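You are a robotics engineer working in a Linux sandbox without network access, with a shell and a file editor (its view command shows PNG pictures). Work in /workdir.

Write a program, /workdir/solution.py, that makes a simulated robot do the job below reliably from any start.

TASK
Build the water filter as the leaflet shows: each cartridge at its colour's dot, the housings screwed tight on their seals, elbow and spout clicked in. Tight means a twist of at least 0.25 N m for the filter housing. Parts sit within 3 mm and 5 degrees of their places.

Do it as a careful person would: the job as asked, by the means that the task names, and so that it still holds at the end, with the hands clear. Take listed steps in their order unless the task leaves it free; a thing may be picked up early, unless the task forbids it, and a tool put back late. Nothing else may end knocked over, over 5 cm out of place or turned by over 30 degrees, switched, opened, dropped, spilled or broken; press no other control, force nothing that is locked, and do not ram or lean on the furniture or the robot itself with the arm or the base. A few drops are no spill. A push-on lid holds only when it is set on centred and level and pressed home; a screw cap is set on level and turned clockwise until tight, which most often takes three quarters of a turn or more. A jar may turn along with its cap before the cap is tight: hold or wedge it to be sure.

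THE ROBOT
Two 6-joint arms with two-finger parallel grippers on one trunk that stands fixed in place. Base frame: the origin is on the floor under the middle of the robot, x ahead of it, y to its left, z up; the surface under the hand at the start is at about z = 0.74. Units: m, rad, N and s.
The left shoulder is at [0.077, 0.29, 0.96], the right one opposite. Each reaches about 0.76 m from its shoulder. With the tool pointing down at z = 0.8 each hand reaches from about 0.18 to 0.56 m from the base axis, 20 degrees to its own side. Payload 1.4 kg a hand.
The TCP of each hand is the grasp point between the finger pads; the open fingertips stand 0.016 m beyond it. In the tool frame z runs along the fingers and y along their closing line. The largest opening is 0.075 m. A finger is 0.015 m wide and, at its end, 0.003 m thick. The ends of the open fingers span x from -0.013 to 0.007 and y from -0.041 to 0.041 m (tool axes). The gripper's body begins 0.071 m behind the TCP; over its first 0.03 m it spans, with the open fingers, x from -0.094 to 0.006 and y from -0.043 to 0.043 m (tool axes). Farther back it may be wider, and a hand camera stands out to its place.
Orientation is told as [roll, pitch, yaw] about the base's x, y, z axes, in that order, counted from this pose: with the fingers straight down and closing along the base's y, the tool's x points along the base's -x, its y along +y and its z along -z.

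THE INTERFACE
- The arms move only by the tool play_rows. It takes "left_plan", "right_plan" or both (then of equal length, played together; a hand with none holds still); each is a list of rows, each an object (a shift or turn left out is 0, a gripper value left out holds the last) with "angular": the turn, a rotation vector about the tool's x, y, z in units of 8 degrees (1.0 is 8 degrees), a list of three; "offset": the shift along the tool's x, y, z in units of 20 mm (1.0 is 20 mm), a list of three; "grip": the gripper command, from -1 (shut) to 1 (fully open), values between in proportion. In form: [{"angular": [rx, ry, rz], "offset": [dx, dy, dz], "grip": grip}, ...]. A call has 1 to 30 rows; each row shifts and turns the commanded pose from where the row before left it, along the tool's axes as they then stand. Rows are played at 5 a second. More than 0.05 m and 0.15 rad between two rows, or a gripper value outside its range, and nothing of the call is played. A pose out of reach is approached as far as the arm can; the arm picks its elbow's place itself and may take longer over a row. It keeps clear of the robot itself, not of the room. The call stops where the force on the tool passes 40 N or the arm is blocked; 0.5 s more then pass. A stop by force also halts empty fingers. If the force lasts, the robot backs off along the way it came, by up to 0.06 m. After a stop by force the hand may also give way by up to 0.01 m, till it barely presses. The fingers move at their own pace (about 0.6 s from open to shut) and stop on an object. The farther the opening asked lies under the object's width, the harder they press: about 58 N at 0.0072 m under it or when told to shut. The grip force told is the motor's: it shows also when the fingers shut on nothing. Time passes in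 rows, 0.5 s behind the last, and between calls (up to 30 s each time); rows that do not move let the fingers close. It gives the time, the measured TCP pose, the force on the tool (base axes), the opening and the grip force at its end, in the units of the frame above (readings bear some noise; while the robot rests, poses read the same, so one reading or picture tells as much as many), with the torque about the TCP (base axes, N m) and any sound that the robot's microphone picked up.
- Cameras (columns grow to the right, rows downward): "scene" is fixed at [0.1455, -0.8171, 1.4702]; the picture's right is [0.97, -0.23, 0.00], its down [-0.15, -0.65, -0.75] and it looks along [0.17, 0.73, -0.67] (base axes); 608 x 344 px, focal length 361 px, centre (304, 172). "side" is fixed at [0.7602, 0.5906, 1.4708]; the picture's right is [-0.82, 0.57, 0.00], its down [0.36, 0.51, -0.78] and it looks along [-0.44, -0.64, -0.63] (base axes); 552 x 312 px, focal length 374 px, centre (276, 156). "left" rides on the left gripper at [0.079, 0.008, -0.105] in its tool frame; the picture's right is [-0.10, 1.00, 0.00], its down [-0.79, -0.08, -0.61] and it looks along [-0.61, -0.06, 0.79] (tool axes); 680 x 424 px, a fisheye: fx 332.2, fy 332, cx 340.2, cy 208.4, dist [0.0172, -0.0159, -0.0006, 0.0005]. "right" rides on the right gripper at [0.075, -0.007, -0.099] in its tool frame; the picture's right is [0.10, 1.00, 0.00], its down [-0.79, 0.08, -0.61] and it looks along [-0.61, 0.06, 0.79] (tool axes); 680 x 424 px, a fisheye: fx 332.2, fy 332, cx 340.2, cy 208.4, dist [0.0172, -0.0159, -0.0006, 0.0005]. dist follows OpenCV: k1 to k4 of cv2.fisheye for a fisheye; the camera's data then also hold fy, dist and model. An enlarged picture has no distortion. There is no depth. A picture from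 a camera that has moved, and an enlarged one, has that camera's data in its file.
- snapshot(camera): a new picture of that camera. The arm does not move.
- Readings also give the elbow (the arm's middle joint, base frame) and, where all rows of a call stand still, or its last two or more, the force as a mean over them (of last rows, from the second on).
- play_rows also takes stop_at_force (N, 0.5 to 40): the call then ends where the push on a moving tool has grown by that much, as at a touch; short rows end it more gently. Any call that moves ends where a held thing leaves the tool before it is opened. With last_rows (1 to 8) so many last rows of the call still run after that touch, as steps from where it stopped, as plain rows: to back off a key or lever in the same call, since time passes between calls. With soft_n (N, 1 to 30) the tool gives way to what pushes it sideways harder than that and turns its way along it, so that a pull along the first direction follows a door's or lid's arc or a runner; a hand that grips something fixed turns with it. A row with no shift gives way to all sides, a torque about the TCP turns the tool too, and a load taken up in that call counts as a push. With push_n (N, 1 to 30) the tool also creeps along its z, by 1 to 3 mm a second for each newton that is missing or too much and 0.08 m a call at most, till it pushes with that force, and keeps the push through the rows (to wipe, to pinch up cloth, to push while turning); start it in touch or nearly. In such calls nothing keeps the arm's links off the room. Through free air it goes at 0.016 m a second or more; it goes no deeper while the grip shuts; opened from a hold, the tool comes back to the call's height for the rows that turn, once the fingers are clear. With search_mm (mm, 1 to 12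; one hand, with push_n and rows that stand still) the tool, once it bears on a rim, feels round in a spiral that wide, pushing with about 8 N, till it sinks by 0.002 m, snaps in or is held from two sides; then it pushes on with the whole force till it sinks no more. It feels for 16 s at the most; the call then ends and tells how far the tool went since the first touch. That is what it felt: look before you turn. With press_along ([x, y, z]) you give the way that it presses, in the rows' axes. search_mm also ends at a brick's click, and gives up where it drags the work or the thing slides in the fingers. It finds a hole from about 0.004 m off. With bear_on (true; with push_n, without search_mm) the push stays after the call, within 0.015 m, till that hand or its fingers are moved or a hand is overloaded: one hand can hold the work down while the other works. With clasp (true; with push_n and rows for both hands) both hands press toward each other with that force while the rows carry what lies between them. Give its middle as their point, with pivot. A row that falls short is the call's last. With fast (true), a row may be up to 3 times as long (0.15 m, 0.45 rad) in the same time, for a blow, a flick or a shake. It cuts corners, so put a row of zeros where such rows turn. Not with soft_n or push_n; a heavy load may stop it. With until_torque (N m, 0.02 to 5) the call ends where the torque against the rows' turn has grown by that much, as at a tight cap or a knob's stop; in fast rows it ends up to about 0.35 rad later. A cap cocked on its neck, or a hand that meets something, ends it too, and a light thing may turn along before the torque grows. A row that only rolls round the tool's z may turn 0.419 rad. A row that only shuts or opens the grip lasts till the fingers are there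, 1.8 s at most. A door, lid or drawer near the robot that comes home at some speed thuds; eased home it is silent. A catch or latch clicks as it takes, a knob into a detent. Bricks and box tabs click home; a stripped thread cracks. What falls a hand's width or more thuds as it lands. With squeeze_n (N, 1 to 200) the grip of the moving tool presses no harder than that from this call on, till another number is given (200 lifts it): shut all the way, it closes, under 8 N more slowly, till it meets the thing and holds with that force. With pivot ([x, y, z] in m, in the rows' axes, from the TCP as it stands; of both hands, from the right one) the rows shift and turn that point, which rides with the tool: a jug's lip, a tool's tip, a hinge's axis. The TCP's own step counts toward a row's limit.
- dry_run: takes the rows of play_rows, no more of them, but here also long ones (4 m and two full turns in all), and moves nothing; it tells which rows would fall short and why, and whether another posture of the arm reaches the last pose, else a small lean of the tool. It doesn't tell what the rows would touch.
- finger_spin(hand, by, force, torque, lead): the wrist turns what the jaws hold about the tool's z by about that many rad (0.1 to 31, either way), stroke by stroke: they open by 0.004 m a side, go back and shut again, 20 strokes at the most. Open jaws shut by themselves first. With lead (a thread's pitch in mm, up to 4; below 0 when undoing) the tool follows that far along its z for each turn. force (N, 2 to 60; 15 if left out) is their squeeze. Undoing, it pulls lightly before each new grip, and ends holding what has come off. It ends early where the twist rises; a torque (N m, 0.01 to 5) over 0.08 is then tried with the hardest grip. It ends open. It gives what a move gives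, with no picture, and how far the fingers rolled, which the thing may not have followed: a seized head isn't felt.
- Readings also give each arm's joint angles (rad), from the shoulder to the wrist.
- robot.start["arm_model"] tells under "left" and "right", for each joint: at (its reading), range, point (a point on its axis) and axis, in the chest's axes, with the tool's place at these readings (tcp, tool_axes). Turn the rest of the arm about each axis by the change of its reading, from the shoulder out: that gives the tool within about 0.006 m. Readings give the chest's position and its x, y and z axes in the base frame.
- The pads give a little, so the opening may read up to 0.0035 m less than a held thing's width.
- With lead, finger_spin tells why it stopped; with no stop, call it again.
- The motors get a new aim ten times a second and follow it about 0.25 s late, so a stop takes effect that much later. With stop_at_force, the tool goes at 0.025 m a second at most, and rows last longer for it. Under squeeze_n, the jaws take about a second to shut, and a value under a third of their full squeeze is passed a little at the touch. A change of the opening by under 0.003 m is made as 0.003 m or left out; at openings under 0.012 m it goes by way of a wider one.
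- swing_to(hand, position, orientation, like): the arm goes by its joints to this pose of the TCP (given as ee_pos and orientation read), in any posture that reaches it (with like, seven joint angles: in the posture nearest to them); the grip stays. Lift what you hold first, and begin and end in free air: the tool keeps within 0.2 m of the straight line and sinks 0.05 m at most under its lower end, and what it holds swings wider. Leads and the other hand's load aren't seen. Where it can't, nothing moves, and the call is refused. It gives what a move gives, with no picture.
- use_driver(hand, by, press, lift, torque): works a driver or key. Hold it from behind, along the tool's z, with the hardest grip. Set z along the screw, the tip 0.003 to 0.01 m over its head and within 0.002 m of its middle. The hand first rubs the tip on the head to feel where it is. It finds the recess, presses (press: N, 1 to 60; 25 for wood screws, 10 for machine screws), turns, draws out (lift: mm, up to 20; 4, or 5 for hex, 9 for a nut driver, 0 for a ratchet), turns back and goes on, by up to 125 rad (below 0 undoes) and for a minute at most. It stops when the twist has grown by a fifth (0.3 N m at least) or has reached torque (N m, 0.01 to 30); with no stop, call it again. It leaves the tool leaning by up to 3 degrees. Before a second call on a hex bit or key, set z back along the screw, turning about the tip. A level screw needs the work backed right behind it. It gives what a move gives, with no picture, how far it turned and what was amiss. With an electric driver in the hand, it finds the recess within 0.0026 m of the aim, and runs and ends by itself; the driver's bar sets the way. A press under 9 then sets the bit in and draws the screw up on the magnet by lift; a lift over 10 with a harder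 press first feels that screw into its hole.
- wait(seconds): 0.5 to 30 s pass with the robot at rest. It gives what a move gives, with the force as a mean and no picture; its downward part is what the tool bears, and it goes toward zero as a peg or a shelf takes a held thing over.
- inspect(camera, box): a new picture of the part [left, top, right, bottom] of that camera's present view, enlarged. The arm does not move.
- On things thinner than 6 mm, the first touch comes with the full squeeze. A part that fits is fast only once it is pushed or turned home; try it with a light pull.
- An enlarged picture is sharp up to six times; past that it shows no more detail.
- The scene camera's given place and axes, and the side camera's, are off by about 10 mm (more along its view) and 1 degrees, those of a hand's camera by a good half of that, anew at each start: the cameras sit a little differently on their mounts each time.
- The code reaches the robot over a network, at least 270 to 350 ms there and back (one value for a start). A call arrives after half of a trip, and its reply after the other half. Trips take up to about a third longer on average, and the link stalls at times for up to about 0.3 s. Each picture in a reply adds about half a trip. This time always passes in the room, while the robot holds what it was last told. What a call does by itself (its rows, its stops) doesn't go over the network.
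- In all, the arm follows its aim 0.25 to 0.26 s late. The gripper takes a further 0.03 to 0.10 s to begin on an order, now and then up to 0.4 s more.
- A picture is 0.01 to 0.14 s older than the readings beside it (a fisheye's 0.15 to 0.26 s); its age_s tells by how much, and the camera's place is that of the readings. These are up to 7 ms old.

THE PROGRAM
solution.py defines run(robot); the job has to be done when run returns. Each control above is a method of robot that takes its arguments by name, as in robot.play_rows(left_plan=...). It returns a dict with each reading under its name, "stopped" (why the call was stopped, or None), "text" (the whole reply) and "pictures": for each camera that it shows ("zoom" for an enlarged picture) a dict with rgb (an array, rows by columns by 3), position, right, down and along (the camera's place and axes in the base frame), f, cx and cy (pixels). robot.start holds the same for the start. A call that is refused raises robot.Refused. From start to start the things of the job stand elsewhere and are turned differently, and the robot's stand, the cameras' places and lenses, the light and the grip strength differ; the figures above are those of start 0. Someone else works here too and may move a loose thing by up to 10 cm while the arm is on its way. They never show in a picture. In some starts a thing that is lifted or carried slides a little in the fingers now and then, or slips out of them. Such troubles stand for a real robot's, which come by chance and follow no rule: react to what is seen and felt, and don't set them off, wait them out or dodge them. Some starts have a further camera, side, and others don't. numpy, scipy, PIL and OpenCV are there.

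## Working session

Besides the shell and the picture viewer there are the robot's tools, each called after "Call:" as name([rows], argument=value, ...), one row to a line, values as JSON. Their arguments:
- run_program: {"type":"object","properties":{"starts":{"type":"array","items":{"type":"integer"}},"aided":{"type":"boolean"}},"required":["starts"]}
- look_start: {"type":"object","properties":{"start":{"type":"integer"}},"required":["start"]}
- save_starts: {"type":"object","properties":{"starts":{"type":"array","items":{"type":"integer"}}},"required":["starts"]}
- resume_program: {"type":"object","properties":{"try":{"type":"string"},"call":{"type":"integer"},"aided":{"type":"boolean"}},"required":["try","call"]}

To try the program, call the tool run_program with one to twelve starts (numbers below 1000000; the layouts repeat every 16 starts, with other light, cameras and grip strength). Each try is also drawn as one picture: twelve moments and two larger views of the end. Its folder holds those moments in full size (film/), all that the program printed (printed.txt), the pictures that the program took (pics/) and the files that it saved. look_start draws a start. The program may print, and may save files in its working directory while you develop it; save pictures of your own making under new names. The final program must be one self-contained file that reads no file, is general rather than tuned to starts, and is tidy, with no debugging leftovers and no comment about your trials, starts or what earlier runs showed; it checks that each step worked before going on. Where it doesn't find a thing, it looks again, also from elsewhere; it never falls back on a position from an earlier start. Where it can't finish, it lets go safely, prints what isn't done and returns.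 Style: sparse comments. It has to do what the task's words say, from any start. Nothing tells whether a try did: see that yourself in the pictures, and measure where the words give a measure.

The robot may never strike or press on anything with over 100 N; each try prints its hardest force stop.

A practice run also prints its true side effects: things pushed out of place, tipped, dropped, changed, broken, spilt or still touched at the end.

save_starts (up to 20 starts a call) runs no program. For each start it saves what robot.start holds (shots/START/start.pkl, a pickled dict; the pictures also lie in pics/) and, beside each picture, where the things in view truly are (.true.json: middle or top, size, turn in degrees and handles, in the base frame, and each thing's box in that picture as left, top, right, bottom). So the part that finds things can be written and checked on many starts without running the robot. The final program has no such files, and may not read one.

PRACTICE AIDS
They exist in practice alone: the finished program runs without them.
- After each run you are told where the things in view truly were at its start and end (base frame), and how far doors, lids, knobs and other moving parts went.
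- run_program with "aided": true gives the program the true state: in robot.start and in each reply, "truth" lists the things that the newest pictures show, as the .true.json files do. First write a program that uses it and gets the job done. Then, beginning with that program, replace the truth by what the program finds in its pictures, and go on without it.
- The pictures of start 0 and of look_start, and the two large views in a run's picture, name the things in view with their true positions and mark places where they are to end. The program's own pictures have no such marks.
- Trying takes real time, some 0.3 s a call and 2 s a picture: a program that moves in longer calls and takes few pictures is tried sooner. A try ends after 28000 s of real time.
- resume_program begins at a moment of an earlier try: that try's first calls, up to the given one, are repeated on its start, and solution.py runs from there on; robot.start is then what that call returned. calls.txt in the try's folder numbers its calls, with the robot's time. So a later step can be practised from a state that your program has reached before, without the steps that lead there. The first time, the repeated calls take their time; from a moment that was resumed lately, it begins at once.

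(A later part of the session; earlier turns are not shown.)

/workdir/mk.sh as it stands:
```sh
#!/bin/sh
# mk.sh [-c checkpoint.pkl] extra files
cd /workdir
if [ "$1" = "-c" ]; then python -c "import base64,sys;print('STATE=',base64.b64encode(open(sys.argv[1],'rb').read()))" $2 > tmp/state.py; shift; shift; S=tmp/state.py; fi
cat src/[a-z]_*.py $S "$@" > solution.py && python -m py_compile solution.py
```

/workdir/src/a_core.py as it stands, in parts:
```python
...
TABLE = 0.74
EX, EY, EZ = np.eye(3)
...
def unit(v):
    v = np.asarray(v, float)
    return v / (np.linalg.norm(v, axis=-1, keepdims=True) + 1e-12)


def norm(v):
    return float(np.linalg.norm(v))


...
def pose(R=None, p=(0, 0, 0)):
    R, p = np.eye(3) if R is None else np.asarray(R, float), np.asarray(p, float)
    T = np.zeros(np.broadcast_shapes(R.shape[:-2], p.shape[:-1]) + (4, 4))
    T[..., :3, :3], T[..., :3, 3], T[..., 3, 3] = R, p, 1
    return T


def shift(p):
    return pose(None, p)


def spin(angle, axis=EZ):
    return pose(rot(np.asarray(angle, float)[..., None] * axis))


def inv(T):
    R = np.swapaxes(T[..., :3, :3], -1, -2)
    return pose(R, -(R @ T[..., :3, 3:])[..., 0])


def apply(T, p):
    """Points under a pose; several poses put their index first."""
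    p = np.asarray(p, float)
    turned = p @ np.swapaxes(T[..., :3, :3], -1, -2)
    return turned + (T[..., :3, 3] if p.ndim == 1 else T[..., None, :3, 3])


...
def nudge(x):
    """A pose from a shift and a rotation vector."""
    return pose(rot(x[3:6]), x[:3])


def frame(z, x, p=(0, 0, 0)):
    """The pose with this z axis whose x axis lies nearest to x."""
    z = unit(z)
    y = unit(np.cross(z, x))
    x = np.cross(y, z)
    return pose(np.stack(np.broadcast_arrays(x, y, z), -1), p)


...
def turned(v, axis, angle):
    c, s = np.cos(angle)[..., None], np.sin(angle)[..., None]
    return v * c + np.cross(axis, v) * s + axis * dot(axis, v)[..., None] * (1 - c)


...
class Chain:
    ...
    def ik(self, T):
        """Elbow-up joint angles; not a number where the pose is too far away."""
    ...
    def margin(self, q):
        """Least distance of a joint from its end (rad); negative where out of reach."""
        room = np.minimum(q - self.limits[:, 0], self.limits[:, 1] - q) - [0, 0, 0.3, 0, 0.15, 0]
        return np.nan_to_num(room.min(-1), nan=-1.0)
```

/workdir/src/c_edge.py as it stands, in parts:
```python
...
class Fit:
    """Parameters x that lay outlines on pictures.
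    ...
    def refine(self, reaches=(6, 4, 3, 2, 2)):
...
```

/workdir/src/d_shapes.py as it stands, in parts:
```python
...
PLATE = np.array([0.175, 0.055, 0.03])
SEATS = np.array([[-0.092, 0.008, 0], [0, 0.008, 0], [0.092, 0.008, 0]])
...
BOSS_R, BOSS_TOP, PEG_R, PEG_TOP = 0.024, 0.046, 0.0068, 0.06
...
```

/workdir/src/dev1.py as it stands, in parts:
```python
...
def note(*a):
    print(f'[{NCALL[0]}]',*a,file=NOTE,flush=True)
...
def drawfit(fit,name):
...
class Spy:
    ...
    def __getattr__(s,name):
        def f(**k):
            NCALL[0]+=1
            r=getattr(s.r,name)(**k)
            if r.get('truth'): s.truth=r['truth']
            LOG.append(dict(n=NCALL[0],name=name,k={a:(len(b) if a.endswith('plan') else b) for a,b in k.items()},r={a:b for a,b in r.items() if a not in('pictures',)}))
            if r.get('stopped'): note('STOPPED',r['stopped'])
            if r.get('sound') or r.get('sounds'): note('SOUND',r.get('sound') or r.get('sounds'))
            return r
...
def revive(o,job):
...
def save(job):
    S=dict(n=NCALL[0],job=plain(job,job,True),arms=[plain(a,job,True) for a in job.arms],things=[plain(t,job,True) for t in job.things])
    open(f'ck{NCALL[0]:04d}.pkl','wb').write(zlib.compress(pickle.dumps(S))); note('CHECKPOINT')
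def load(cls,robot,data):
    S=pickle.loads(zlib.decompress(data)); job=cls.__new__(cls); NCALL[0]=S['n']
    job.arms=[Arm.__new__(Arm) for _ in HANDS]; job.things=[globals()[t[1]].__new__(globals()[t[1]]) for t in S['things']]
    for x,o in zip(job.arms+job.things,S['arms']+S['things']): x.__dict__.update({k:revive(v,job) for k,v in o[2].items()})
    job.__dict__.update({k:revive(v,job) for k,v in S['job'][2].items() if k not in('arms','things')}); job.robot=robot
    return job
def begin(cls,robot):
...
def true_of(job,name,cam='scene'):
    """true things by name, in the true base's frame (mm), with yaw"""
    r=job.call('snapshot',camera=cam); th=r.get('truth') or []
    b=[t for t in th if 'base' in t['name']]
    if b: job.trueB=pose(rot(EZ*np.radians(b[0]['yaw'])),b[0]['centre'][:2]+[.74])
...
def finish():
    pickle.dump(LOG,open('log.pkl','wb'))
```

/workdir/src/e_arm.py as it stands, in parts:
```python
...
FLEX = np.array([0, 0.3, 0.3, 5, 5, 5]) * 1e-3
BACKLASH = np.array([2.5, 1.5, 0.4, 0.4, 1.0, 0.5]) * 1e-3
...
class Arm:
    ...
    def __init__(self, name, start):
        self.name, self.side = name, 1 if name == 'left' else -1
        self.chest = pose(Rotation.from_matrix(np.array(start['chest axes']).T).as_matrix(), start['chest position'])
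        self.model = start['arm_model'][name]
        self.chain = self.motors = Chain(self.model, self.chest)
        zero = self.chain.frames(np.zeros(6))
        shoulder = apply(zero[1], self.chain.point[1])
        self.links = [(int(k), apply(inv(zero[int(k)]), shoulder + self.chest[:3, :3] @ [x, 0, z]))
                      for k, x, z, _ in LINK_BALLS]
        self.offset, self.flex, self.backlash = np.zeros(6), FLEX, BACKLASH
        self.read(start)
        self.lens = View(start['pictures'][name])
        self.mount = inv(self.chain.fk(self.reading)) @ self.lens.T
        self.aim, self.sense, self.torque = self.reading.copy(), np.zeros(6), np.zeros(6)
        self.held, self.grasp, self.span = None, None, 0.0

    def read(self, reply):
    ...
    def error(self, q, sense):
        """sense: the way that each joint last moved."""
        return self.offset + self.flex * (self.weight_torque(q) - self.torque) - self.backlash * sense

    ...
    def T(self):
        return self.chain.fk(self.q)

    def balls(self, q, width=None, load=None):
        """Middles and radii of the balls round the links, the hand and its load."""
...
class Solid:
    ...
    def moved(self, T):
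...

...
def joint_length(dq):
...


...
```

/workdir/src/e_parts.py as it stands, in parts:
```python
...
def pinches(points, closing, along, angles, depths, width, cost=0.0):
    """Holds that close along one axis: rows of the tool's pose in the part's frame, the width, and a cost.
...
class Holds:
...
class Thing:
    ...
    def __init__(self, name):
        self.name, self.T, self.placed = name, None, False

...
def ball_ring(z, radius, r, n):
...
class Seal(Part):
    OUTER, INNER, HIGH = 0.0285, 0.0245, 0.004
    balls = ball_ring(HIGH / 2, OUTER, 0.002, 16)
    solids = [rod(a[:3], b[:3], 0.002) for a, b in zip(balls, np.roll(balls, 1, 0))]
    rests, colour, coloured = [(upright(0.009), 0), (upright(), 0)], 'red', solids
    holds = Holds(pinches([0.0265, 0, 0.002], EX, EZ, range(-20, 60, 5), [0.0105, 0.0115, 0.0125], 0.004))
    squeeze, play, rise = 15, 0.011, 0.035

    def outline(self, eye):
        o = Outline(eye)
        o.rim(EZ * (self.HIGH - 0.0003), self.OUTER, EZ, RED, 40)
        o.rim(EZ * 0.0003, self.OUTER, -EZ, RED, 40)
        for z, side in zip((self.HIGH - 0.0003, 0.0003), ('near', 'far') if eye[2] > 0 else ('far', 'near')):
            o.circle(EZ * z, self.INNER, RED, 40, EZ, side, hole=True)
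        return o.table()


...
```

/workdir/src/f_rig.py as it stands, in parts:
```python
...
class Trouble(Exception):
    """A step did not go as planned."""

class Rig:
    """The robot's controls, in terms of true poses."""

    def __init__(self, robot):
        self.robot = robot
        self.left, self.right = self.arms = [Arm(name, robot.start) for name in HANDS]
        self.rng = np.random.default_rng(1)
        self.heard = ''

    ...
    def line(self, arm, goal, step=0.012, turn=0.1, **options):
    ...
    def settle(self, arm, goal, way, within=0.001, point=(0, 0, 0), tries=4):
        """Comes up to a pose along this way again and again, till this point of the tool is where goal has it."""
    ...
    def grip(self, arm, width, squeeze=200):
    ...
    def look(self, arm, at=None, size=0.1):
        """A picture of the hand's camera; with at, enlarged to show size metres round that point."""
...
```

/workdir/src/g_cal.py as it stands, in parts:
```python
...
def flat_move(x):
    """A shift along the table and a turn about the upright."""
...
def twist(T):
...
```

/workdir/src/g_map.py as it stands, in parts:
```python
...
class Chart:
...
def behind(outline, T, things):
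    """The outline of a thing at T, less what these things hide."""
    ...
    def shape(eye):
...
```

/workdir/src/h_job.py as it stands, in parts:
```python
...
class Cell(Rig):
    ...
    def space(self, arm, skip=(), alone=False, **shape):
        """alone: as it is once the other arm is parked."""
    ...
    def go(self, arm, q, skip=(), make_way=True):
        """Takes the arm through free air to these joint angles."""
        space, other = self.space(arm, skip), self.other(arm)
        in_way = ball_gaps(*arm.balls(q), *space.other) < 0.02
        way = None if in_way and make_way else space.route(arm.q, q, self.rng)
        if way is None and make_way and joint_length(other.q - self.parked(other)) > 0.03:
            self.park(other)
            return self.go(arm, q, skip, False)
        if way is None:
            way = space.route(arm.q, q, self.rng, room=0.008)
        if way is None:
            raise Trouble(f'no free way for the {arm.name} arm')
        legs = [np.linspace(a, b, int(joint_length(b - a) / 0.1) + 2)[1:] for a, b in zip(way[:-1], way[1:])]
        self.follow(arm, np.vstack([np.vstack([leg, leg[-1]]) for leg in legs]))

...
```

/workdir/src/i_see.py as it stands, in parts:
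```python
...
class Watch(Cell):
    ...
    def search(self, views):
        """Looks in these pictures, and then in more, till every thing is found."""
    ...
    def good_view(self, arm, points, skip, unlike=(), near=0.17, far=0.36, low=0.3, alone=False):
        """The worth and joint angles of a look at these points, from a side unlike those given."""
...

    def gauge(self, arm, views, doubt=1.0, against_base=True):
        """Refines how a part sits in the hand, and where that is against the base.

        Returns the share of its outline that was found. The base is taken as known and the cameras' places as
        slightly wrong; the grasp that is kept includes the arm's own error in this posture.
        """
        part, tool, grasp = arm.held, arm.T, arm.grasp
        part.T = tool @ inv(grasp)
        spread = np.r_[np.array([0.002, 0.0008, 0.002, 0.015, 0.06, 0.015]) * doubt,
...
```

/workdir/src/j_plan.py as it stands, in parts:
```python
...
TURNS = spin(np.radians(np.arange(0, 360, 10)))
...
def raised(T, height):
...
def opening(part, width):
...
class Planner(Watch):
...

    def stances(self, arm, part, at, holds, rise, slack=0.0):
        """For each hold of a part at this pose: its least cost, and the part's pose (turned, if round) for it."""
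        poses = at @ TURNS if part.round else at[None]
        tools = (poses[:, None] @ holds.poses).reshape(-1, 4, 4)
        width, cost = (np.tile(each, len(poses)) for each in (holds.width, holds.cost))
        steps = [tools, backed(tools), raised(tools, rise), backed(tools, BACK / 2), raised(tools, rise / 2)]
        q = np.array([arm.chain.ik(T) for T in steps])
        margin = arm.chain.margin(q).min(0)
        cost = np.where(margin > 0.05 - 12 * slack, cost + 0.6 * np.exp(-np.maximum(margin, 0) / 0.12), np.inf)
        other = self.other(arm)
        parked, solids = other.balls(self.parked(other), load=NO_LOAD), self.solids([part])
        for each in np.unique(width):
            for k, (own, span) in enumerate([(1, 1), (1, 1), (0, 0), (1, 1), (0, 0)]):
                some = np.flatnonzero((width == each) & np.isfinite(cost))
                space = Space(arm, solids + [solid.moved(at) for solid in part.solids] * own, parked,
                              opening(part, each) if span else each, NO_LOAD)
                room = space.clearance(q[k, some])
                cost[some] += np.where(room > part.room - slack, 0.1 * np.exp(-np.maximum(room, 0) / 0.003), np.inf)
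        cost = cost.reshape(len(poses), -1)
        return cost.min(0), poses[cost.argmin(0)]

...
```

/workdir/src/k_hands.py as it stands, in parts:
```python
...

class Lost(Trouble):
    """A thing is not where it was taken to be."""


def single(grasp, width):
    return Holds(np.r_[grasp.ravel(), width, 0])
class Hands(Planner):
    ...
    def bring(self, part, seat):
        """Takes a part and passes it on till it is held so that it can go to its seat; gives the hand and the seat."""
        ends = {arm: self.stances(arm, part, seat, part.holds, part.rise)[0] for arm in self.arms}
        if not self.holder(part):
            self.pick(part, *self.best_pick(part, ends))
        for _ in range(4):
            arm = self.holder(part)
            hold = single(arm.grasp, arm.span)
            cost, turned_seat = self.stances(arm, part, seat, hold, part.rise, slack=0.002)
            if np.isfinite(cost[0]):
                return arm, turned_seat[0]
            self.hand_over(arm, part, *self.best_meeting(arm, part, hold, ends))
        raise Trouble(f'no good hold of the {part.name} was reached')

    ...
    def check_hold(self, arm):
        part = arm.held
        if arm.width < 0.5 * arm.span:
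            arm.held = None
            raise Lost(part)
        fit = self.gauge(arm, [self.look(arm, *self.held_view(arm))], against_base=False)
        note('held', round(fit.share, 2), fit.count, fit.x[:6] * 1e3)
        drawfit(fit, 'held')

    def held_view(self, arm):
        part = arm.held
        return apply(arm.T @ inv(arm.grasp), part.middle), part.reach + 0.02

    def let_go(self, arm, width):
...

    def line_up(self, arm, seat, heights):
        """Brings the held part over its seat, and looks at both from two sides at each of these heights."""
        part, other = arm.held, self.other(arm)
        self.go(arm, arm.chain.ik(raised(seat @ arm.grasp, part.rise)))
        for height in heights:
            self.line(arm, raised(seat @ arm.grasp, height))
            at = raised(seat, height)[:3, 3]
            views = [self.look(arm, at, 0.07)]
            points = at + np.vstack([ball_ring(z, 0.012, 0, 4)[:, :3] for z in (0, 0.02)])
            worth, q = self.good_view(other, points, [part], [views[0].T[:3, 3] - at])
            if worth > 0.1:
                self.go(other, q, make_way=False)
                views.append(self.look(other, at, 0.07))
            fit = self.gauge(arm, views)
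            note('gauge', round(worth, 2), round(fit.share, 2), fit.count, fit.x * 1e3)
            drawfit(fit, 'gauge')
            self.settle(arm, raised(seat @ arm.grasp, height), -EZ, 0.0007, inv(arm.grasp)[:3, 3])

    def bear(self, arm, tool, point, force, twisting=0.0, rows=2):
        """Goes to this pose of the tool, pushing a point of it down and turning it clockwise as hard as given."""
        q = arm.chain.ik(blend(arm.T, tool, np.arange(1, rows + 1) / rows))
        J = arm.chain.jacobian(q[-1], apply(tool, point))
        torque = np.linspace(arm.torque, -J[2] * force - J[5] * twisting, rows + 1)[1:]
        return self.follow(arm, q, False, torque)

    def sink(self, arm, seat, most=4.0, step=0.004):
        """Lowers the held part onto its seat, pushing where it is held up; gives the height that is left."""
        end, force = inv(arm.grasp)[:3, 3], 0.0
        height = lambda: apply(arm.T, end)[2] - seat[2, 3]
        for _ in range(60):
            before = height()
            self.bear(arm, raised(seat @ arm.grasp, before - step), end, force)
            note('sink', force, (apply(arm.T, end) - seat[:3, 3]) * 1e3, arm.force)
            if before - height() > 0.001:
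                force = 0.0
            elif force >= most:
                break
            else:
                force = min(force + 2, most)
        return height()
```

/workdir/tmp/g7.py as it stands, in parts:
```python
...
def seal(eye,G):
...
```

Call:
run_program(starts=[16,20,21], aided=true)

```text
start 16: the program ran to its end; ended at 147 s after 55 calls; force stops 0; side effects: none; picture: runs/022_start16/film.png
truly, at the start (base frame, m): water filter base middle [0.56, 0.073, 0.77], turned -94.0 degrees; red seal middle [0.22, 0.035, 0.751], turned -86.0 degrees; white filter cartridge middle [0.27, -0.461, 0.789], turned 1.0 degrees; red seal middle [0.227, -0.054, 0.751], turned -86.0 degrees; black filter cartridge middle [0.313, -0.314, 0.789], turned 12.0 degrees; red seal middle [0.234, -0.144, 0.751], turned -86.0 degrees; green filter cartridge middle [0.337, -0.447, 0.789], turned 48.0 degrees; filter housing middle [0.292, 0.15, 0.769], turned -91.0 degrees; filter housing middle [0.327, 0.36, 0.769], turned 28.0 degrees; filter housing middle [0.426, 0.126, 0.769], turned 106.0 degrees; swan-neck spout middle [0.487, -0.237, 0.747], turned -93.0 degrees; blue inlet elbow middle [0.434, -0.491, 0.748], turned -124.0 degrees; wooden rest middle [0.227, -0.054, 0.744], turned -86.0 degrees
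truly, at the end (base frame, m): water filter base middle [0.56, 0.073, 0.77], turned -94.0 degrees; red seal middle [0.22, 0.035, 0.751], turned -86.0 degrees; white filter cartridge middle [0.27, -0.461, 0.789], turned 1.0 degrees; red seal middle [0.227, -0.054, 0.751], turned -86.0 degrees; black filter cartridge middle [0.313, -0.314, 0.789], turned 12.0 degrees; red seal middle [0.234, -0.144, 0.751], turned -86.0 degrees; green filter cartridge middle [0.337, -0.447, 0.789], turned 48.0 degrees; filter housing middle [0.292, 0.15, 0.769], turned -91.0 degrees; filter housing middle [0.327, 0.36, 0.769], turned 28.0 degrees; filter housing middle [0.426, 0.126, 0.769], turned 106.0 degrees; swan-neck spout middle [0.487, -0.237, 0.747], turned -93.0 degrees; blue inlet elbow middle [0.434, -0.491, 0.748], turned -124.0 degrees; leaflet middle [0.746, -0.07, 0.873], turned -91.0 degrees; wooden rest middle [0.227, -0.054, 0.744], turned -86.0 degrees

start 20: the program ran to its end; ended at 117 s after 41 calls; force stops 0; side effects: none; picture: runs/022_start20/film.png
truly, at the start (base frame, m): water filter base middle [0.491, 0.054, 0.77], turned -89.0 degrees; red seal middle [0.36, 0.074, 0.751], turned -90.0 degrees; white filter cartridge middle [0.456, -0.34, 0.789], turned 118.0 degrees; red seal middle [0.36, -0.016, 0.751], turned -90.0 degrees; black filter cartridge middle [0.372, -0.185, 0.789], turned -150.0 degrees; red seal middle [0.36, -0.106, 0.751], turned -90.0 degrees; green filter cartridge middle [0.357, -0.326, 0.789], turned 12.0 degrees; filter housing middle [0.356, 0.335, 0.769], turned 27.0 degrees; filter housing middle [0.505, 0.492, 0.769], turned 94.0 degrees; filter housing middle [0.508, 0.314, 0.769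], turned 20.0 degrees; swan-neck spout middle [0.558, -0.195, 0.747], turned -94.0 degrees; blue inlet elbow middle [0.569, -0.308, 0.748], turned -119.0 degrees; wooden rest middle [0.36, -0.016, 0.744], turned -90.0 degrees; leaflet middle [0.718, 0.142, 0.873], turned -91.0 degrees
truly, at the end (base frame, m): water filter base middle [0.491, 0.054, 0.77], turned -89.0 degrees; red seal middle [0.36, 0.074, 0.751], turned -90.0 degrees; white filter cartridge middle [0.456, -0.34, 0.789], turned 118.0 degrees; red seal middle [0.36, -0.016, 0.751], turned -90.0 degrees; black filter cartridge middle [0.372, -0.185, 0.789], turned -150.0 degrees; red seal middle [0.36, -0.106, 0.751], turned -90.0 degrees; green filter cartridge middle [0.357, -0.326, 0.789], turned 12.0 degrees; filter housing middle [0.356, 0.335, 0.769], turned 27.0 degrees; filter housing middle [0.505, 0.492, 0.769], turned 94.0 degrees; filter housing middle [0.508, 0.314, 0.769], turned 20.0 degrees; swan-neck spout middle [0.558, -0.195, 0.747], turned -94.0 degrees; blue inlet elbow middle [0.569, -0.308, 0.748], turned -119.0 degrees; wooden rest middle [0.36, -0.016, 0.744], turned -90.0 degrees; leaflet middle [0.718, 0.142, 0.873], turned -91.0 degrees

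start 21: the program ran to its end; ended at 410 s after 153 calls; force stops 0; side effects: none; picture: runs/022_start21/film.png
truly, at the start (base frame, m): water filter base middle [0.578, -0.045, 0.77], turned -105.0 degrees; red seal middle [0.326, 0.014, 0.751], turned -94.0 degrees; white filter cartridge middle [0.344, -0.442, 0.789], turned 53.0 degrees; red seal middle [0.319, -0.075, 0.751], turned -94.0 degrees; black filter cartridge middle [0.347, -0.262, 0.789], turned 109.0 degrees; red seal middle [0.312, -0.165, 0.751], turned -94.0 degrees; green filter cartridge middle [0.424, -0.388, 0.789], turned 95.0 degrees; filter housing middle [0.298, 0.197, 0.769], turned -3.0 degrees; filter housing middle [0.515, 0.329, 0.769], turned -39.0 degrees; filter housing middle [0.444, 0.188, 0.769], turned -140.0 degrees; swan-neck spout middle [0.505, -0.299, 0.747], turned -91.0 degrees; blue inlet elbow middle [0.506, -0.441, 0.748], turned -59.0 degrees; wooden rest middle [0.319, -0.075, 0.744], turned -94.0 degrees
truly, at the end (base frame, m): water filter base middle [0.578, -0.045, 0.77], turned -105.0 degrees; red seal middle [0.326, 0.014, 0.751], turned -94.0 degrees; white filter cartridge middle [0.344, -0.442, 0.789], turned 53.0 degrees; red seal middle [0.319, -0.075, 0.751], turned -94.0 degrees; black filter cartridge middle [0.347, -0.262, 0.789], turned 109.0 degrees; red seal middle [0.312, -0.165, 0.751], turned -94.0 degrees; green filter cartridge middle [0.424, -0.388, 0.789], turned 95.0 degrees; filter housing middle [0.298, 0.197, 0.769], turned -3.0 degrees; filter housing middle [0.515, 0.329, 0.769], turned -39.0 degrees; filter housing middle [0.444, 0.188, 0.769], turned -140.0 degrees; swan-neck spout middle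 [0.505, -0.299, 0.747], turned -91.0 degrees; blue inlet elbow middle [0.506, -0.441, 0.748], turned -59.0 degrees; wooden rest middle [0.319, -0.075, 0.744], turned -94.0 degrees
```

```bash
cd /workdir; for s in 16 20 21; do echo == $s; cat runs/022_start$s/note.txt; done
```

```text
== 16
[54] CHECKPOINT
[54] 18 res [0.87 0.74 0.59 7.45 3.35 2.24] [array([2.5848, 1.4778, 0.3959, 0.3997, 0.5519, 0.599 ]), array([3.1331, 1.0953, 0.    , 0.7298, 1.0296, 0.9448])]
[54] cpu 31.545063815 ['white', 'black', 'green']
[55] base [0. 0.]
[55] leaflet [115.5 -86.5]
[55] green cartridge [3.5 2. ]
[55] white cartridge [4.4 0.9]
[55] black cartridge [2.6 0.5]
[55] seal [3.4 0.7]
[55] seal [3.  0.4]
[55] seal [1.8 0. ]
[55] elbow [3.1 1.9]
[55] housing [0.8 0. ]
[55] housing [0.9 0.1]
[55] housing [ 1.2 -0.8]
[55] spout [1.7 0.1]
[55] wooden rest [3.4 0.3]
== 20
[40] CHECKPOINT
[40] 17 res [1.04 0.97 0.53 9.01 2.78 2.39] [array([2.1268, 1.3931, 0.2209, 0.8447, 1.2072, 0.9813]), array([2.551 , 0.9275, 0.0344, 0.2861, 0.763 , 0.4563])]
[40] cpu 27.228008793 ['white', 'black', 'green']
[41] base [0. 0.]
[41] leaflet [ -2.3 -94.1]
[41] white cartridge [ 1.6 -4.2]
[41] green cartridge [ 0.9 -3.6]
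[41] black cartridge [ 0.8 -2. ]
[41] seal [ 0.2 -0.5]
[41] seal [ 0.4 -0.7]
[41] seal [ 0.6 -1.3]
[41] elbow [ 2.9 -5. ]
[41] housing [-0.9  0.4]
[41] housing [0.1 0.1]
[41] housing [-0.2  0.4]
[41] spout [ 1.8 -3.4]
[41] wooden rest [ 0.3 -0.1]
== 21
[152] CHECKPOINT
[152] 20 res [0.51 0.55 0.37 4.51 2.7  2.14] [array([2.6378, 1.6677, 0.6661, 0.1112, 0.3997, 0.3871]), array([2.4081, 1.4544, 0.5033, 0.    , 0.6726, 0.6604])]
[152] cpu 57.119300766 ['white', 'black', 'green']
[153] base [0. 0.]
[153] leaflet [-48.9 118.8]
[153] white cartridge [1.2 2.3]
[153] green cartridge [1.4 1.6]
[153] black cartridge [1.3 0.2]
[153] seal [ 2.6 -0.8]
[153] seal [ 2.  -0.3]
[153] seal [ 1.5 -1.5]
[153] elbow [1.2 2. ]
[153] housing [-0.4 -3.6]
[153] housing [ 1.2 -0.8]
[153] housing [ 3.3 -0.7]
[153] spout [0.9 2.7]
[153] wooden rest [ 2.8 -1. ]
```

```bash
cd /workdir && sed -i 's/- \[0, 0, 0.3, 0, 0.15, 0\]/- [0, 0, 0.45, 0, 0.15, 0]/' src/a_core.py && cat > exp5.py <<'E'
def shot(c,name,at,size=.05):
    ims=[c.look(a,at,size).rgb[:,:,::-1] for a in c.arms]
    cv2.imwrite(f's{NCALL[0]:03d}_{name}.jpg',cv2.resize(np.hstack(ims),None,fx=.55,fy=.55,interpolation=cv2.INTER_AREA))
def run(robot):
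    c=begin(Hands,robot)
    try:
        for k in range(3):
            part=c.seals[k]; seat=c.base.T@shift(SEATS[k]+EZ*.0495)
            arm,seat=c.bring(part,seat)
            c.line_up(arm,seat,[0.014]); c.settle(arm,raised(seat@arm.grasp,.004),-EZ,.0007)
            c.line(arm,seat@arm.grasp,.003,free=False); note((apply(inv(c.base.T)@arm.T@inv(arm.grasp),EZ*.002)*1e3),true_of(c,'seal')[k:k+1])
            c.let_go(arm,opening(part,arm.span)); part.T=c.base.T@shift(SEATS[k]+EZ*.03); note([x[1] for x in true_of(c,'seal')])
            shot(c,'seal',seat[:3,3])
        save(c)
        for k in range(3):
            part=next(p for p in c.cartridges if p.shade==c.dots[k]); seat=c.base.T@shift(SEATS[k]+EZ*BOSS_TOP)
            arm,seat=c.bring(part,seat)
            c.line_up(arm,seat,[0.022]); left=c.sink(arm,seat,3); note('left',left)
            c.let_go(arm,opening(part,arm.span)); part.T=seat; note([x[1] for x in true_of(c,'cartr')])
        save(c)
    except Exception: note(traceback.format_exc()); print('EXC')
    finish()
E
sh mk.sh -c runs/022_start20/ck0040.pkl src/dev1.py exp5.py
```

```text
(no output)
```

Call:
resume_program(try="runs/022_start20", call=40, aided=true)

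```text
start 20: the program ran to its end; ended at 214 s after 66 calls; force stops 0; side effects: filter seal2 is still touched; picture: runs/023_start20/film.png
truly, at the start (base frame, m): water filter base middle [0.491, 0.054, 0.77], turned -89.0 degrees; red seal middle [0.36, 0.074, 0.751], turned -90.0 degrees; white filter cartridge middle [0.456, -0.34, 0.789], turned 118.0 degrees; red seal middle [0.36, -0.016, 0.751], turned -90.0 degrees; black filter cartridge middle [0.372, -0.185, 0.789], turned -150.0 degrees; red seal middle [0.36, -0.106, 0.751], turned -90.0 degrees; green filter cartridge middle [0.357, -0.326, 0.789], turned 12.0 degrees; filter housing middle [0.356, 0.335, 0.769], turned 27.0 degrees; filter housing middle [0.505, 0.492, 0.769], turned 94.0 degrees; filter housing middle [0.508, 0.314, 0.769], turned 20.0 degrees; swan-neck spout middle [0.558, -0.195, 0.747], turned -94.0 degrees; blue inlet elbow middle [0.569, -0.308, 0.748], turned -119.0 degrees; wooden rest middle [0.36, -0.016, 0.744], turned -90.0 degrees; leaflet middle [0.718, 0.142, 0.873], turned -91.0 degrees
truly, at the end (base frame, m): water filter base middle [0.491, 0.054, 0.77], turned -89.0 degrees; red seal middle [0.497, 0.147, 0.779], turned -19.0 degrees; white filter cartridge middle [0.456, -0.34, 0.789], turned 118.0 degrees; red seal middle [0.498, 0.056, 0.781], turned -21.0 degrees; black filter cartridge middle [0.372, -0.185, 0.789], turned -150.0 degrees; red seal middle [0.361, -0.101, 0.779], turned -89.0 degrees; green filter cartridge middle [0.357, -0.326, 0.789], turned 12.0 degrees; filter housing middle [0.356, 0.335, 0.769], turned 27.0 degrees; filter housing middle [0.505, 0.492, 0.769], turned 94.0 degrees; filter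 housing middle [0.508, 0.314, 0.769], turned 20.0 degrees; swan-neck spout middle [0.558, -0.195, 0.747], turned -94.0 degrees; blue inlet elbow middle [0.569, -0.308, 0.748], turned -119.0 degrees; wooden rest middle [0.359, -0.012, 0.744], turned -90.0 degrees; leaflet middle [0.718, 0.142, 0.873], turned -91.0 degrees
EXC
```

```bash
cd /workdir; cat runs/023_start20/note.txt; ls runs/023_start20; cat > tmp/mm.py <<'E'
import sys,cv2,numpy as np
fs=sys.argv[2:]; W=int(sys.argv[1])
ims=[cv2.imread(f) for f in fs]; ims=[cv2.resize(i,None,fx=min(1,W/i.shape[1]),fy=min(1,W/i.shape[1]),interpolation=cv2.INTER_AREA) for i in ims]
rows=[[]];w=0
for i in ims:
    if w+i.shape[1]>1560 and rows[-1]: rows.append([]); w=0
    rows[-1].append(i); w+=i.shape[1]
R=[np.hstack([cv2.copyMakeBorder(i,0,max(j.shape[0] for j in r)-i.shape[0],0,0,0) for i in r]) for r in rows]
cv2.imwrite('/workdir/tmp/m.png',np.vstack([cv2.copyMakeBorder(r,0,0,0,max(x.shape[1] for x in R)-r.shape[1],0) for r in R]))
E
python tmp/mm.py 760 runs/023_start20/f*gauge.jpg runs/023_start20/s*seal.jpg
```

```text
[43] pick seal left 0.87 [-1.3511  0.9181  0.    ]
[49] seize [-0.3411 -0.1092  0.4078  2.0814 -0.8347  1.624 ] 0.0042 0.004
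[51] held 0.73 52 [ -0.2918   0.2702  -1.0283   6.3991 -33.9753  -0.4599]
[56] gauge 0.53 0.71 406 [ 1.0486 -0.8517  3.2924  1.787  42.843   1.8281  0.7001 -0.6413 -0.4684  0.7723  1.8486 -0.6202  0.8064  0.56    1.0326 -2.1408 -3.7815 -0.8933]
[64] [-91.2362   7.6953  51.7599] [('red seal', [-92.9, 6.6, 51.0], -19.0, [0.057, 0.057, 0.004])]
[67] [[-92.9, 7.6, 39.0], [66.7, -132.2, 11.0], [156.7, -133.8, 11.0]]
[73] pick seal left 0.91 [-1.5539  1.6181  0.    ]
[78] seize [ 0.322   0.4042 -1.318  -3.3005  0.9723  4.8057] 0.0039 0.004
[80] held 0.71 52 [  0.7117   0.0557  -1.0335  10.3544 -24.2416   1.1051]
[85] gauge 0.49 0.74 502 [-1.0275 -0.5785 -0.3948 -0.7225  7.243  -1.4192 -0.106  -0.8281 -0.7084  1.0402  2.1185 -1.5889  0.2428  0.8321  1.1462 -3.1467 -6.6373 -3.0485]
[90] [-0.3732  6.9993 50.4388] [('red seal', [-1.9, 7.0, 50.0], -20.0, [0.057, 0.057, 0.004])]
[93] [[-92.9, 7.6, 39.0], [-1.9, 7.0, 41.0], [154.7, -133.7, 11.0]]
[99] pick seal right 0.89 [-1.1261  4.0361  0.    ]
[104] seize [-0.7127  0.0574  1.025   0.1519 -4.2181 -0.7766] 0.0045 0.004
[106] held 0.75 55 [ -1.088    0.3804  -1.8119   5.5671 -42.2126  -1.6827]
[106] Traceback (most recent call last):
  File "solution.py", line 2119, in run
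    arm,seat=c.bring(part,seat)
             ~~~~~~~^^^^^^^^^^^
  File "solution.py", line 1923, in bring
    self.hand_over(arm, part, *self.best_meeting(arm, part, hold, ends))
                               ~~~~~~~~~~~~~~~~~^^^^^^^^^^^^^^^^^^^^^^^
  File "solution.py", line 1894, in best_meeting
    raise Trouble(f'no way was found to pass the {part.name} to the other hand')
<run_path>.Trouble: no way was found to pass the seal to the other hand

calls.txt
f051_held.jpg
f056_gauge.jpg
f080_held.jpg
f085_gauge.jpg
f106_held.jpg
film
film.png
log.pkl
note.txt
pics
printed.txt
s069_seal.jpg
s095_seal.jpg
solution.py
```

View /workdir/tmp/m.png

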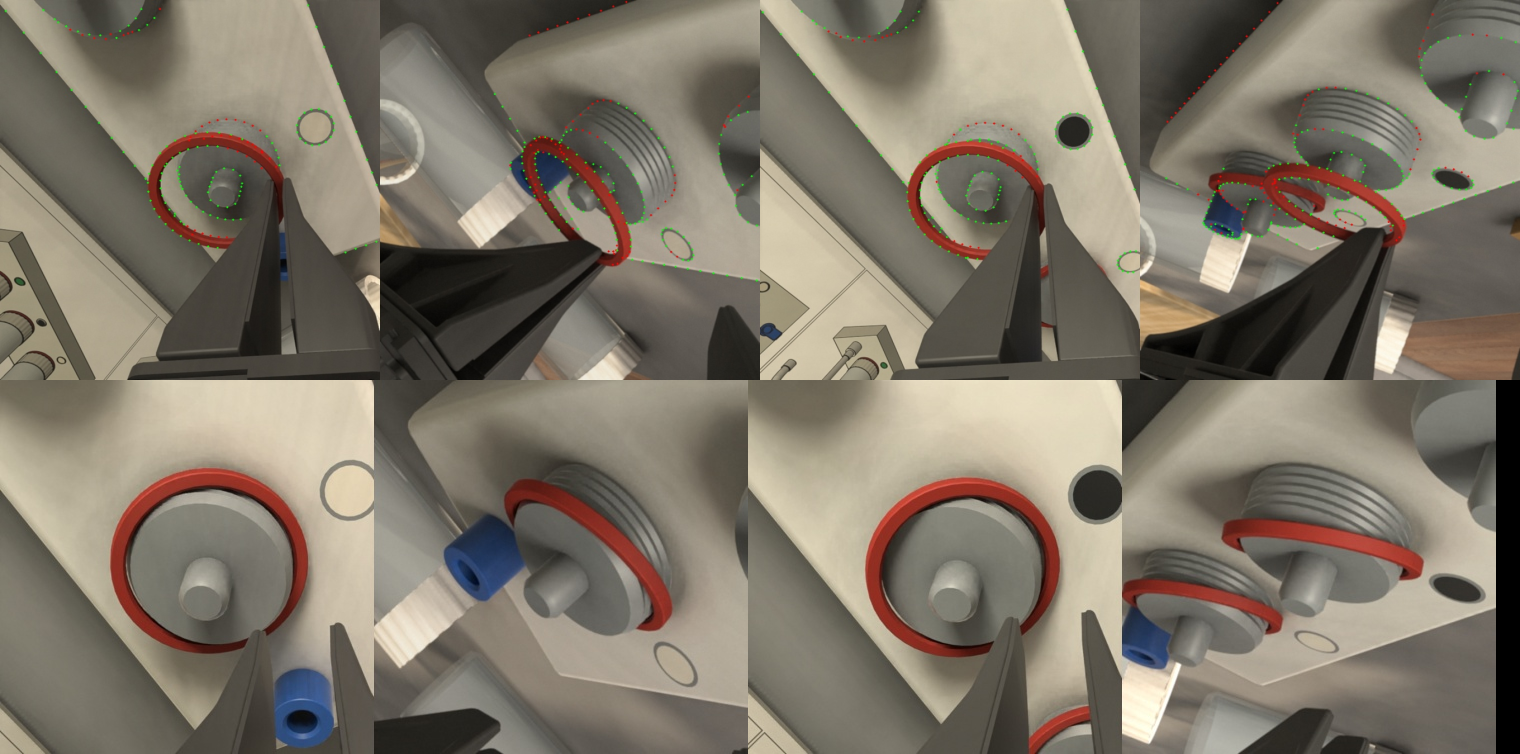

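```bash
cd /workdir && cat > tmp/ed.py <<'E'
def sub(f,a,b):
    f='/workdir/src/'+f; s=open(f).read(); assert s.count(a)==1,(f,a,s.count(a)); open(f,'w').write(s.replace(a,b))
def cut(f,a,b,new):
    """replace from a up to (not including) b; b None: to the end"""
    f='/workdir/src/'+f; s=open(f).read(); assert s.count(a)==1,(f,a,s.count(a)); i=s.index(a); j=len(s) if b is None else s.index(b,i+1); open(f,'w').write(s[:i]+new+s[j:])
E
python - <<'E'
exec(open('tmp/ed.py').read())
sub('e_arm.py',"self.offset, self.flex, self.backlash = np.zeros(6), FLEX, BACKLASH","self.offset, self.trim, self.flex, self.backlash = np.zeros(6), np.zeros(6), FLEX, BACKLASH")
sub('e_arm.py','''        """sense: the way that each joint last moved."""
        return self.offset + self.flex''','''        """sense: the way that each joint last moved. The trim holds near the posture in which it was measured."""
        return self.offset + self.trim + self.flex''')
sub('h_job.py','''        space, other = self.space(arm, skip), self.other(arm)
        in_way''','''        space, other = self.space(arm, skip), self.other(arm)
        if joint_length(q - arm.q) > 0.12:
            arm.trim = np.zeros(6)
        in_way''')
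sub('e_parts.py',"self.name, self.T, self.placed = name, None, False","self.name, self.T, self.mounted = name, None, False")
cut('i_see.py',"    def gauge(self",None,'''    def move_base(self, T):
        for thing in self.things:
            if thing.mounted:
                thing.T = T @ inv(self.base.T) @ thing.T
        self.base.T = T

    def near(self, point, but=None):
        return [t for t in self.things if t not in (self.base, but) and t.T is not None and norm(t.T[:3, 3] - point) < 0.3]

    def register(self, views, at, doubt=1.0):
        """A fit of the base in these pictures: x[6:9] moves the base, and six more for each picture its camera."""
        spread = np.r_[[1e-6] * 6, np.array([0.0015, 0.0015, 0.005]) * doubt, np.tile([0.0012] * 3 + [0.004] * 3, len(views))]
        base, outline = self.base.T, behind(self.base.outline, self.base.T, self.near(at))
        error = lambda x, k: shift(at) @ nudge(x[6 * k + 9:6 * k + 15]) @ shift(-at)
        fit = Fit([(view, outline, lambda x, k=k, view=view: inv(error(x, k) @ view.T) @ base @ flat_move(x[6:9]))
                   for k, view in enumerate(views)], spread)
        if doubt > 1:
            fit.search(20).search(10)
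        fit.search(5).refine((3, 2))
        fit.error, fit.base = error, base
        return fit

    def adopt(self, fit):
        """Takes over what such a fit says of the base and of the arms."""
        self.move_base(fit.base @ flat_move(fit.x[6:9]))
        for k, view in enumerate(fit.views):
            arm, view.T = view.arm, fit.error(fit.x, k) @ view.T
            arm.trim = arm.trim + np.nan_to_num(arm.chain.ik(fit.error(fit.x, k) @ arm.T) - arm.q)

    def sight_base(self, views, at):
        """Such a fit, tried more widely where the base is not where it was."""
        fit = self.register(views, at)
        if fit.share < 0.55:
            wide = self.register(views, at, 6)
            fit = wide if wide.share > fit.share + 0.05 else fit
        note('base', round(fit.share, 2), fit.count, fit.x[6:] * 1e3)
        if fit.share < 0.4:
            drawfit(fit, 'lostbase')
            raise Lost(self.base)
        fit.views = views
        return fit

    def gauge(self, arm, views, at=None, doubt=1.0):
        """Refines how a part sits in the hand, whose own picture is the first; with at, also against the base there."""
        part, tool, grasp = arm.held, arm.T, arm.grasp
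        part.T = tool @ inv(grasp)
        spread = np.array([0.002, 0.0008, 0.002, 0.015, 0.04, 0.015]) * doubt
        if not part.round:
            spread[3:] = np.maximum(spread[3:], 0.05 * doubt * np.abs(grasp[2, :3]))
        held = lambda x: tool @ nudge(x[:6]) @ inv(grasp)
        outline = behind(part.outline, part.T, self.near(part.T[:3, 3], part) + [self.base])
        if at is None:
            fit = Fit([(views[0], outline, lambda x: inv(views[0].T) @ held(x))], spread)
        else:
            known = self.sight_base(views, at)
            terms = [(view, outline, lambda x, k=k, view=view: inv(known.error(x, k) @ view.T) @ known.error(x, 0) @ held(x))
                     for k, view in enumerate(views)]
            fit = Fit(terms + known.terms, np.r_[spread, known.spread[6:]], known.x)
        fit.search(8 * doubt ** 0.5).search(4).refine((3, 2, 2))
        note('gauge', round(fit.share, 2), fit.count, fit.x[:6] * 1e3, fit.x[6:15] * 1e3)
        drawfit(fit, 'gauge')
        if at is not None:
            known.x = fit.x
            self.adopt(known)
        arm.grasp = grasp @ inv(nudge(fit.x[:6]))
        part.T = arm.T @ inv(arm.grasp)
        return fit

    def on_base(self, part, views, guesses, spread):
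        """The share of a part's outline that these registered pictures show, and its pose."""
        fits = []
        for T in guesses:
            outline = behind(part.outline, T, self.near(T[:3, 3], part) + [self.base])
            fit = Fit([(view, outline, lambda x, T=T, view=view: inv(view.T) @ T @ nudge(x)) for view in views], spread)
            fits.append((fit.search(6).refine((3, 2, 2)), T))
        fit, T = max(fits, key=lambda each: each[0].share)
        note('on base', part.name, [round(f.share, 2) for f, _ in fits], fit.count, twist(inv(self.base.T) @ T @ nudge(fit.x)) * 1e3)
        drawfit(fit, 'onbase')
        return fit.share, T @ nudge(fit.x)
''')
sub('k_hands.py','''class Lost(Trouble):
    """A thing is not where it was taken to be."""


''','')
sub('f_rig.py','''class Rig:''','''class Lost(Trouble):
    """A thing is not where it was taken to be."""


class Rig:''')
cut('k_hands.py',"        fit = self.gauge(arm, [self.look(arm, *self.held_view","    def held_view","        self.gauge(arm, [self.look(arm, *self.held_view(arm))], doubt=0.6)\n\n")
cut('k_hands.py',"    def line_up","    def bear",'''    def both_look(self, arm, at, skip, size=0.07):
        """Enlarged pictures of a place by this hand's camera and, from another side, by the other's."""
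        other, views = self.other(arm), [self.look(arm, at, size)]
        points = at + np.vstack([ball_ring(z, 0.012, 0, 4)[:, :3] for z in (0, 0.02)])
        worth, q = self.good_view(other, points, skip, [views[0].T[:3, 3] - at])
        if worth > 0.1:
            self.go(other, q, make_way=False)
            views.append(self.look(other, at, size))
        return views

    def line_up(self, arm, seat, height):
        """Brings the held part this high over its seat (on the base), and looks at both from two sides."""
        part, goal = arm.held, lambda height: raised(self.base.T @ seat @ arm.grasp, height)
        self.go(arm, arm.chain.ik(goal(part.rise)))
        self.line(arm, goal(height))
        at = raised(self.base.T @ seat, height)[:3, 3]
        self.gauge(arm, self.both_look(arm, at, [part]), at)

''')
sub('j_plan.py','''    def stances(self, arm, part, at, holds, rise, slack=0.0):''','''    def stances(self, arm, part, at, holds, rise, slack=0.0, turning=0.0):''')
sub('j_plan.py',"cost = cost.reshape(len(poses), -1)\n","cost = cost.reshape(len(poses), -1) + np.reshape(turning, (-1, 1))\n")
sub('j_plan.py',"margin > 0.05 - 12 * slack","margin > 0.09 - 30 * slack")
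sub('e_parts.py',"    squeeze, play, rise = 15, 0.011, 0.035\n","""    presses = Holds(*(pinches(EZ * (HIGH + 0.0), EX, EZ, [a], [0.0154], 0.05, 0.004 * abs(a - 10)) for a, HIGH in zip(range(-20, 60, 5), [HIGH] * 16)))
    squeeze, play, rise = 15, 0.011, 0.035
""")
sub('dev1.py',"LOG.append(dict(n=NCALL[0],","LOG.append(dict(n=NCALL[0],wall=time.time(),cpu=time.process_time(),")
sub('dev1.py',"    job.__dict__.update({k:revive(v,job) for k,v in S['job']","    for a in job.arms: a.__dict__.setdefault('trim',np.zeros(6))\n    for t in job.things: t.__dict__.setdefault('mounted',False)\n    job.__dict__.update({k:revive(v,job) for k,v in S['job']")
E
python - <<'E'
exec(open('/workdir/tmp/ed.py').read())
cut('e_parts.py',"    presses = Holds","    squeeze, play, rise = 15",'''    presses = Holds(pinches(EZ * 0.004, EX, EZ, range(-20, 60, 5), [0.0154], 0.05, 0.004 * abs(np.arange(-30, 50, 5))))
''')
E
cat > src/l_job.py <<'E'


# ---------------------------------------------------------------- the job

TIPS = np.array([[0.006, 0, 0.0154], [-0.005, 0, 0.0154]])


class Job(Hands):
    """Builds the filter. Seats are poses in the base's frame."""

    def fit_seal(self, seal, place):
        seat = shift(place + EZ * PLATE[2])
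        arm, drop = self.bring(seal, raised(seat, 0.0195))
        self.line_up(arm, drop, 0.014)
        tool = self.base.T @ drop @ arm.grasp
        self.settle(arm, raised(tool, 0.004), -EZ, 0.0007)
        self.line(arm, tool, 0.003, free=False)
        self.grip(arm, opening(seal, arm.span))
        arm.held, seal.mounted, seal.T = None, True, self.base.T @ seat
        self.line(arm, raised(arm.T, 0.03))
        across = arm.T[:3, 1]
        for _ in range(4):
            arm = self.press_seal(seal, seat, across, arm)
            at = apply(self.base.T, place + EZ * 0.038)
            views = self.both_look(arm, at, [seal, self.base], 0.06)
            self.adopt(self.sight_base(views, at))
            cocked = [raised(seat, 0.008) @ spin(0.18, turned(EX, EZ, a)) for a in np.arange(6) * np.pi / 3]
            share, T = self.on_base(seal, views, self.base.T @ np.array([seat, *cocked]), [0.0007, 0.0007, 0.003, 0.08, 0.08, 1e-6])
            if share > 0.5 and apply(T, seal.balls[:, :3])[:, 2].max() < TABLE + PLATE[2] + 0.0045:
                return
            across = T[:3, 2]
        raise Trouble('a seal does not lie flat')

    def press_seal(self, seal, seat, across, first):
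        """Pushes the ring down its boss with both fingertips, one of them on its high side."""
        turning = 1.5 * (1 - np.abs((self.base.T @ seat @ TURNS)[:, :3, 0] @ unit(across * [1, 1, 0])))
        options = []
        for arm in self.arms:
            cost, poses = self.stances(arm, seal, self.base.T @ raised(seat, 0.008), seal.presses, 0.04, turning=turning)
            options.append((cost.min() + 0.3 * (arm is not first), arm, poses[cost.argmin()] @ seal.presses.poses[cost.argmin()]))
        cost, arm, tool = min(options, key=lambda option: option[0])
        if not np.isfinite(cost):
            raise Trouble('no way was found to press the seal down')
        tip = min(TIPS, key=lambda tip: apply(tool, tip)[2])
        tool = inv(self.base.T) @ tool
        goal = lambda height: self.base.T @ shift(seat[:3, 3] + EZ * (seal.HIGH + height) - apply(tool, tip)) @ tool
        self.grip(arm, 0.0505)
        self.go(arm, arm.chain.ik(goal(0.04)))
        self.line(arm, goal(0.022))
        at = apply(self.base.T @ seat, EZ * 0.012)
        self.adopt(self.sight_base([self.look(arm, at, 0.07)], at))
        self.settle(arm, goal(0.019), -EZ, 0.0007, tip)
        note('left', self.sink(arm, goal(0), tip, 5), arm.width)
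        self.line(arm, raised(arm.T, 0.035))
        return arm

    def fit_cartridge(self, cartridge, place):
        arm, seat = self.bring(cartridge, shift(place + EZ * BOSS_TOP))
        self.line_up(arm, seat, 0.022)
        tool, end = self.base.T @ seat @ arm.grasp, inv(arm.grasp)[:3, 3]
        self.settle(arm, raised(tool, 0.018), -EZ, 0.001, end)
        note('left', self.sink(arm, tool, end, 3))
        self.let_go(arm, opening(cartridge, arm.span))
        cartridge.mounted, cartridge.T = True, self.base.T @ seat
E
python - <<'E'
exec(open('/workdir/tmp/ed.py').read())
cut('k_hands.py',"    def sink",None,'''    def sink(self, arm, tool, point, most=4.0, step=0.005):
        """Lowers a point of the tool to where this pose has it, pushing where it is held up; gives the height left."""
        force, goal = 0.0, apply(tool, point)
        height = lambda: apply(arm.T, point)[2] - goal[2]
        for _ in range(60):
            before = height()
            self.bear(arm, raised(tool, max(before - step, min(before, 0) - 0.002)), point, force)
            note('sink', force, (apply(arm.T, point) - goal) * 1e3, arm.force)
            if before - height() > 0.001 and height() > -0.006:
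                force = 0.0 if height() > 0.004 else force
            elif force >= most:
                break
            else:
                force = min(force + 2.5, most)
        return height()
''')
sub('k_hands.py',"        ends = {arm: self.stances(arm, part, seat,","        seat = self.base.T @ seat\n        ends = {arm: self.stances(arm, part, seat,")
sub('k_hands.py',"return arm, turned_seat[0]","return arm, inv(self.base.T) @ turned_seat[0]")
E
cat > exp5.py <<'E'
def run(robot):
    c=begin(Job,robot)
    try:
        for k in range(3):
            c.fit_seal(c.seals[k],SEATS[k]); note([x[1] for x in true_of(c,'seal')])
        save(c)
        for k in range(3):
            c.fit_cartridge(next(p for p in c.cartridges if p.shade==c.dots[k]),SEATS[k]); note([x[1] for x in true_of(c,'cartr')])
        save(c)
    except Exception: note(traceback.format_exc()); print('EXC'); save(c)
    finish()
E
sh mk.sh -c runs/022_start20/ck0040.pkl src/dev1.py exp5.py
```

```text
(no output)
```

Call:
resume_program(try="runs/022_start20", call=40, aided=true)

```text
start 20: the program ran to its end; ended at 252 s after 93 calls; force stops 0; side effects: none; picture: runs/024_start20/film.png
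truly, at the start (base frame, m): water filter base middle [0.491, 0.054, 0.77], turned -89.0 degrees; red seal middle [0.36, 0.074, 0.751], turned -90.0 degrees; white filter cartridge middle [0.456, -0.34, 0.789], turned 118.0 degrees; red seal middle [0.36, -0.016, 0.751], turned -90.0 degrees; black filter cartridge middle [0.372, -0.185, 0.789], turned -150.0 degrees; red seal middle [0.36, -0.106, 0.751], turned -90.0 degrees; green filter cartridge middle [0.357, -0.326, 0.789], turned 12.0 degrees; filter housing middle [0.356, 0.335, 0.769], turned 27.0 degrees; filter housing middle [0.505, 0.492, 0.769], turned 94.0 degrees; filter housing middle [0.508, 0.314, 0.769], turned 20.0 degrees; swan-neck spout middle [0.558, -0.195, 0.747], turned -94.0 degrees; blue inlet elbow middle [0.569, -0.308, 0.748], turned -119.0 degrees; wooden rest middle [0.36, -0.016, 0.744], turned -90.0 degrees; leaflet middle [0.718, 0.142, 0.873], turned -91.0 degrees
truly, at the end (base frame, m): water filter base middle [0.491, 0.055, 0.77], turned -88.0 degrees; red seal middle [0.493, 0.148, 0.782], turned -19.0 degrees; white filter cartridge middle [0.456, -0.34, 0.789], turned 118.0 degrees; red seal middle [0.36, -0.016, 0.751], turned -90.0 degrees; black filter cartridge middle [0.372, -0.185, 0.789], turned -150.0 degrees; red seal middle [0.36, -0.106, 0.751], turned -90.0 degrees; green filter cartridge middle [0.357, -0.326, 0.789], turned 12.0 degrees; filter housing middle [0.356, 0.335, 0.769], turned 27.0 degrees; filter housing middle [0.505, 0.492, 0.769], turned 94.0 degrees; filter housing middle [0.508, 0.314, 0.769], turned 20.0 degrees; swan-neck spout middle [0.558, -0.195, 0.747], turned -94.0 degrees; blue inlet elbow middle [0.569, -0.308, 0.748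], turned -119.0 degrees; wooden rest middle [0.36, -0.016, 0.744], turned -90.0 degrees; leaflet middle [0.718, 0.142, 0.873], turned -91.0 degrees
EXC
```

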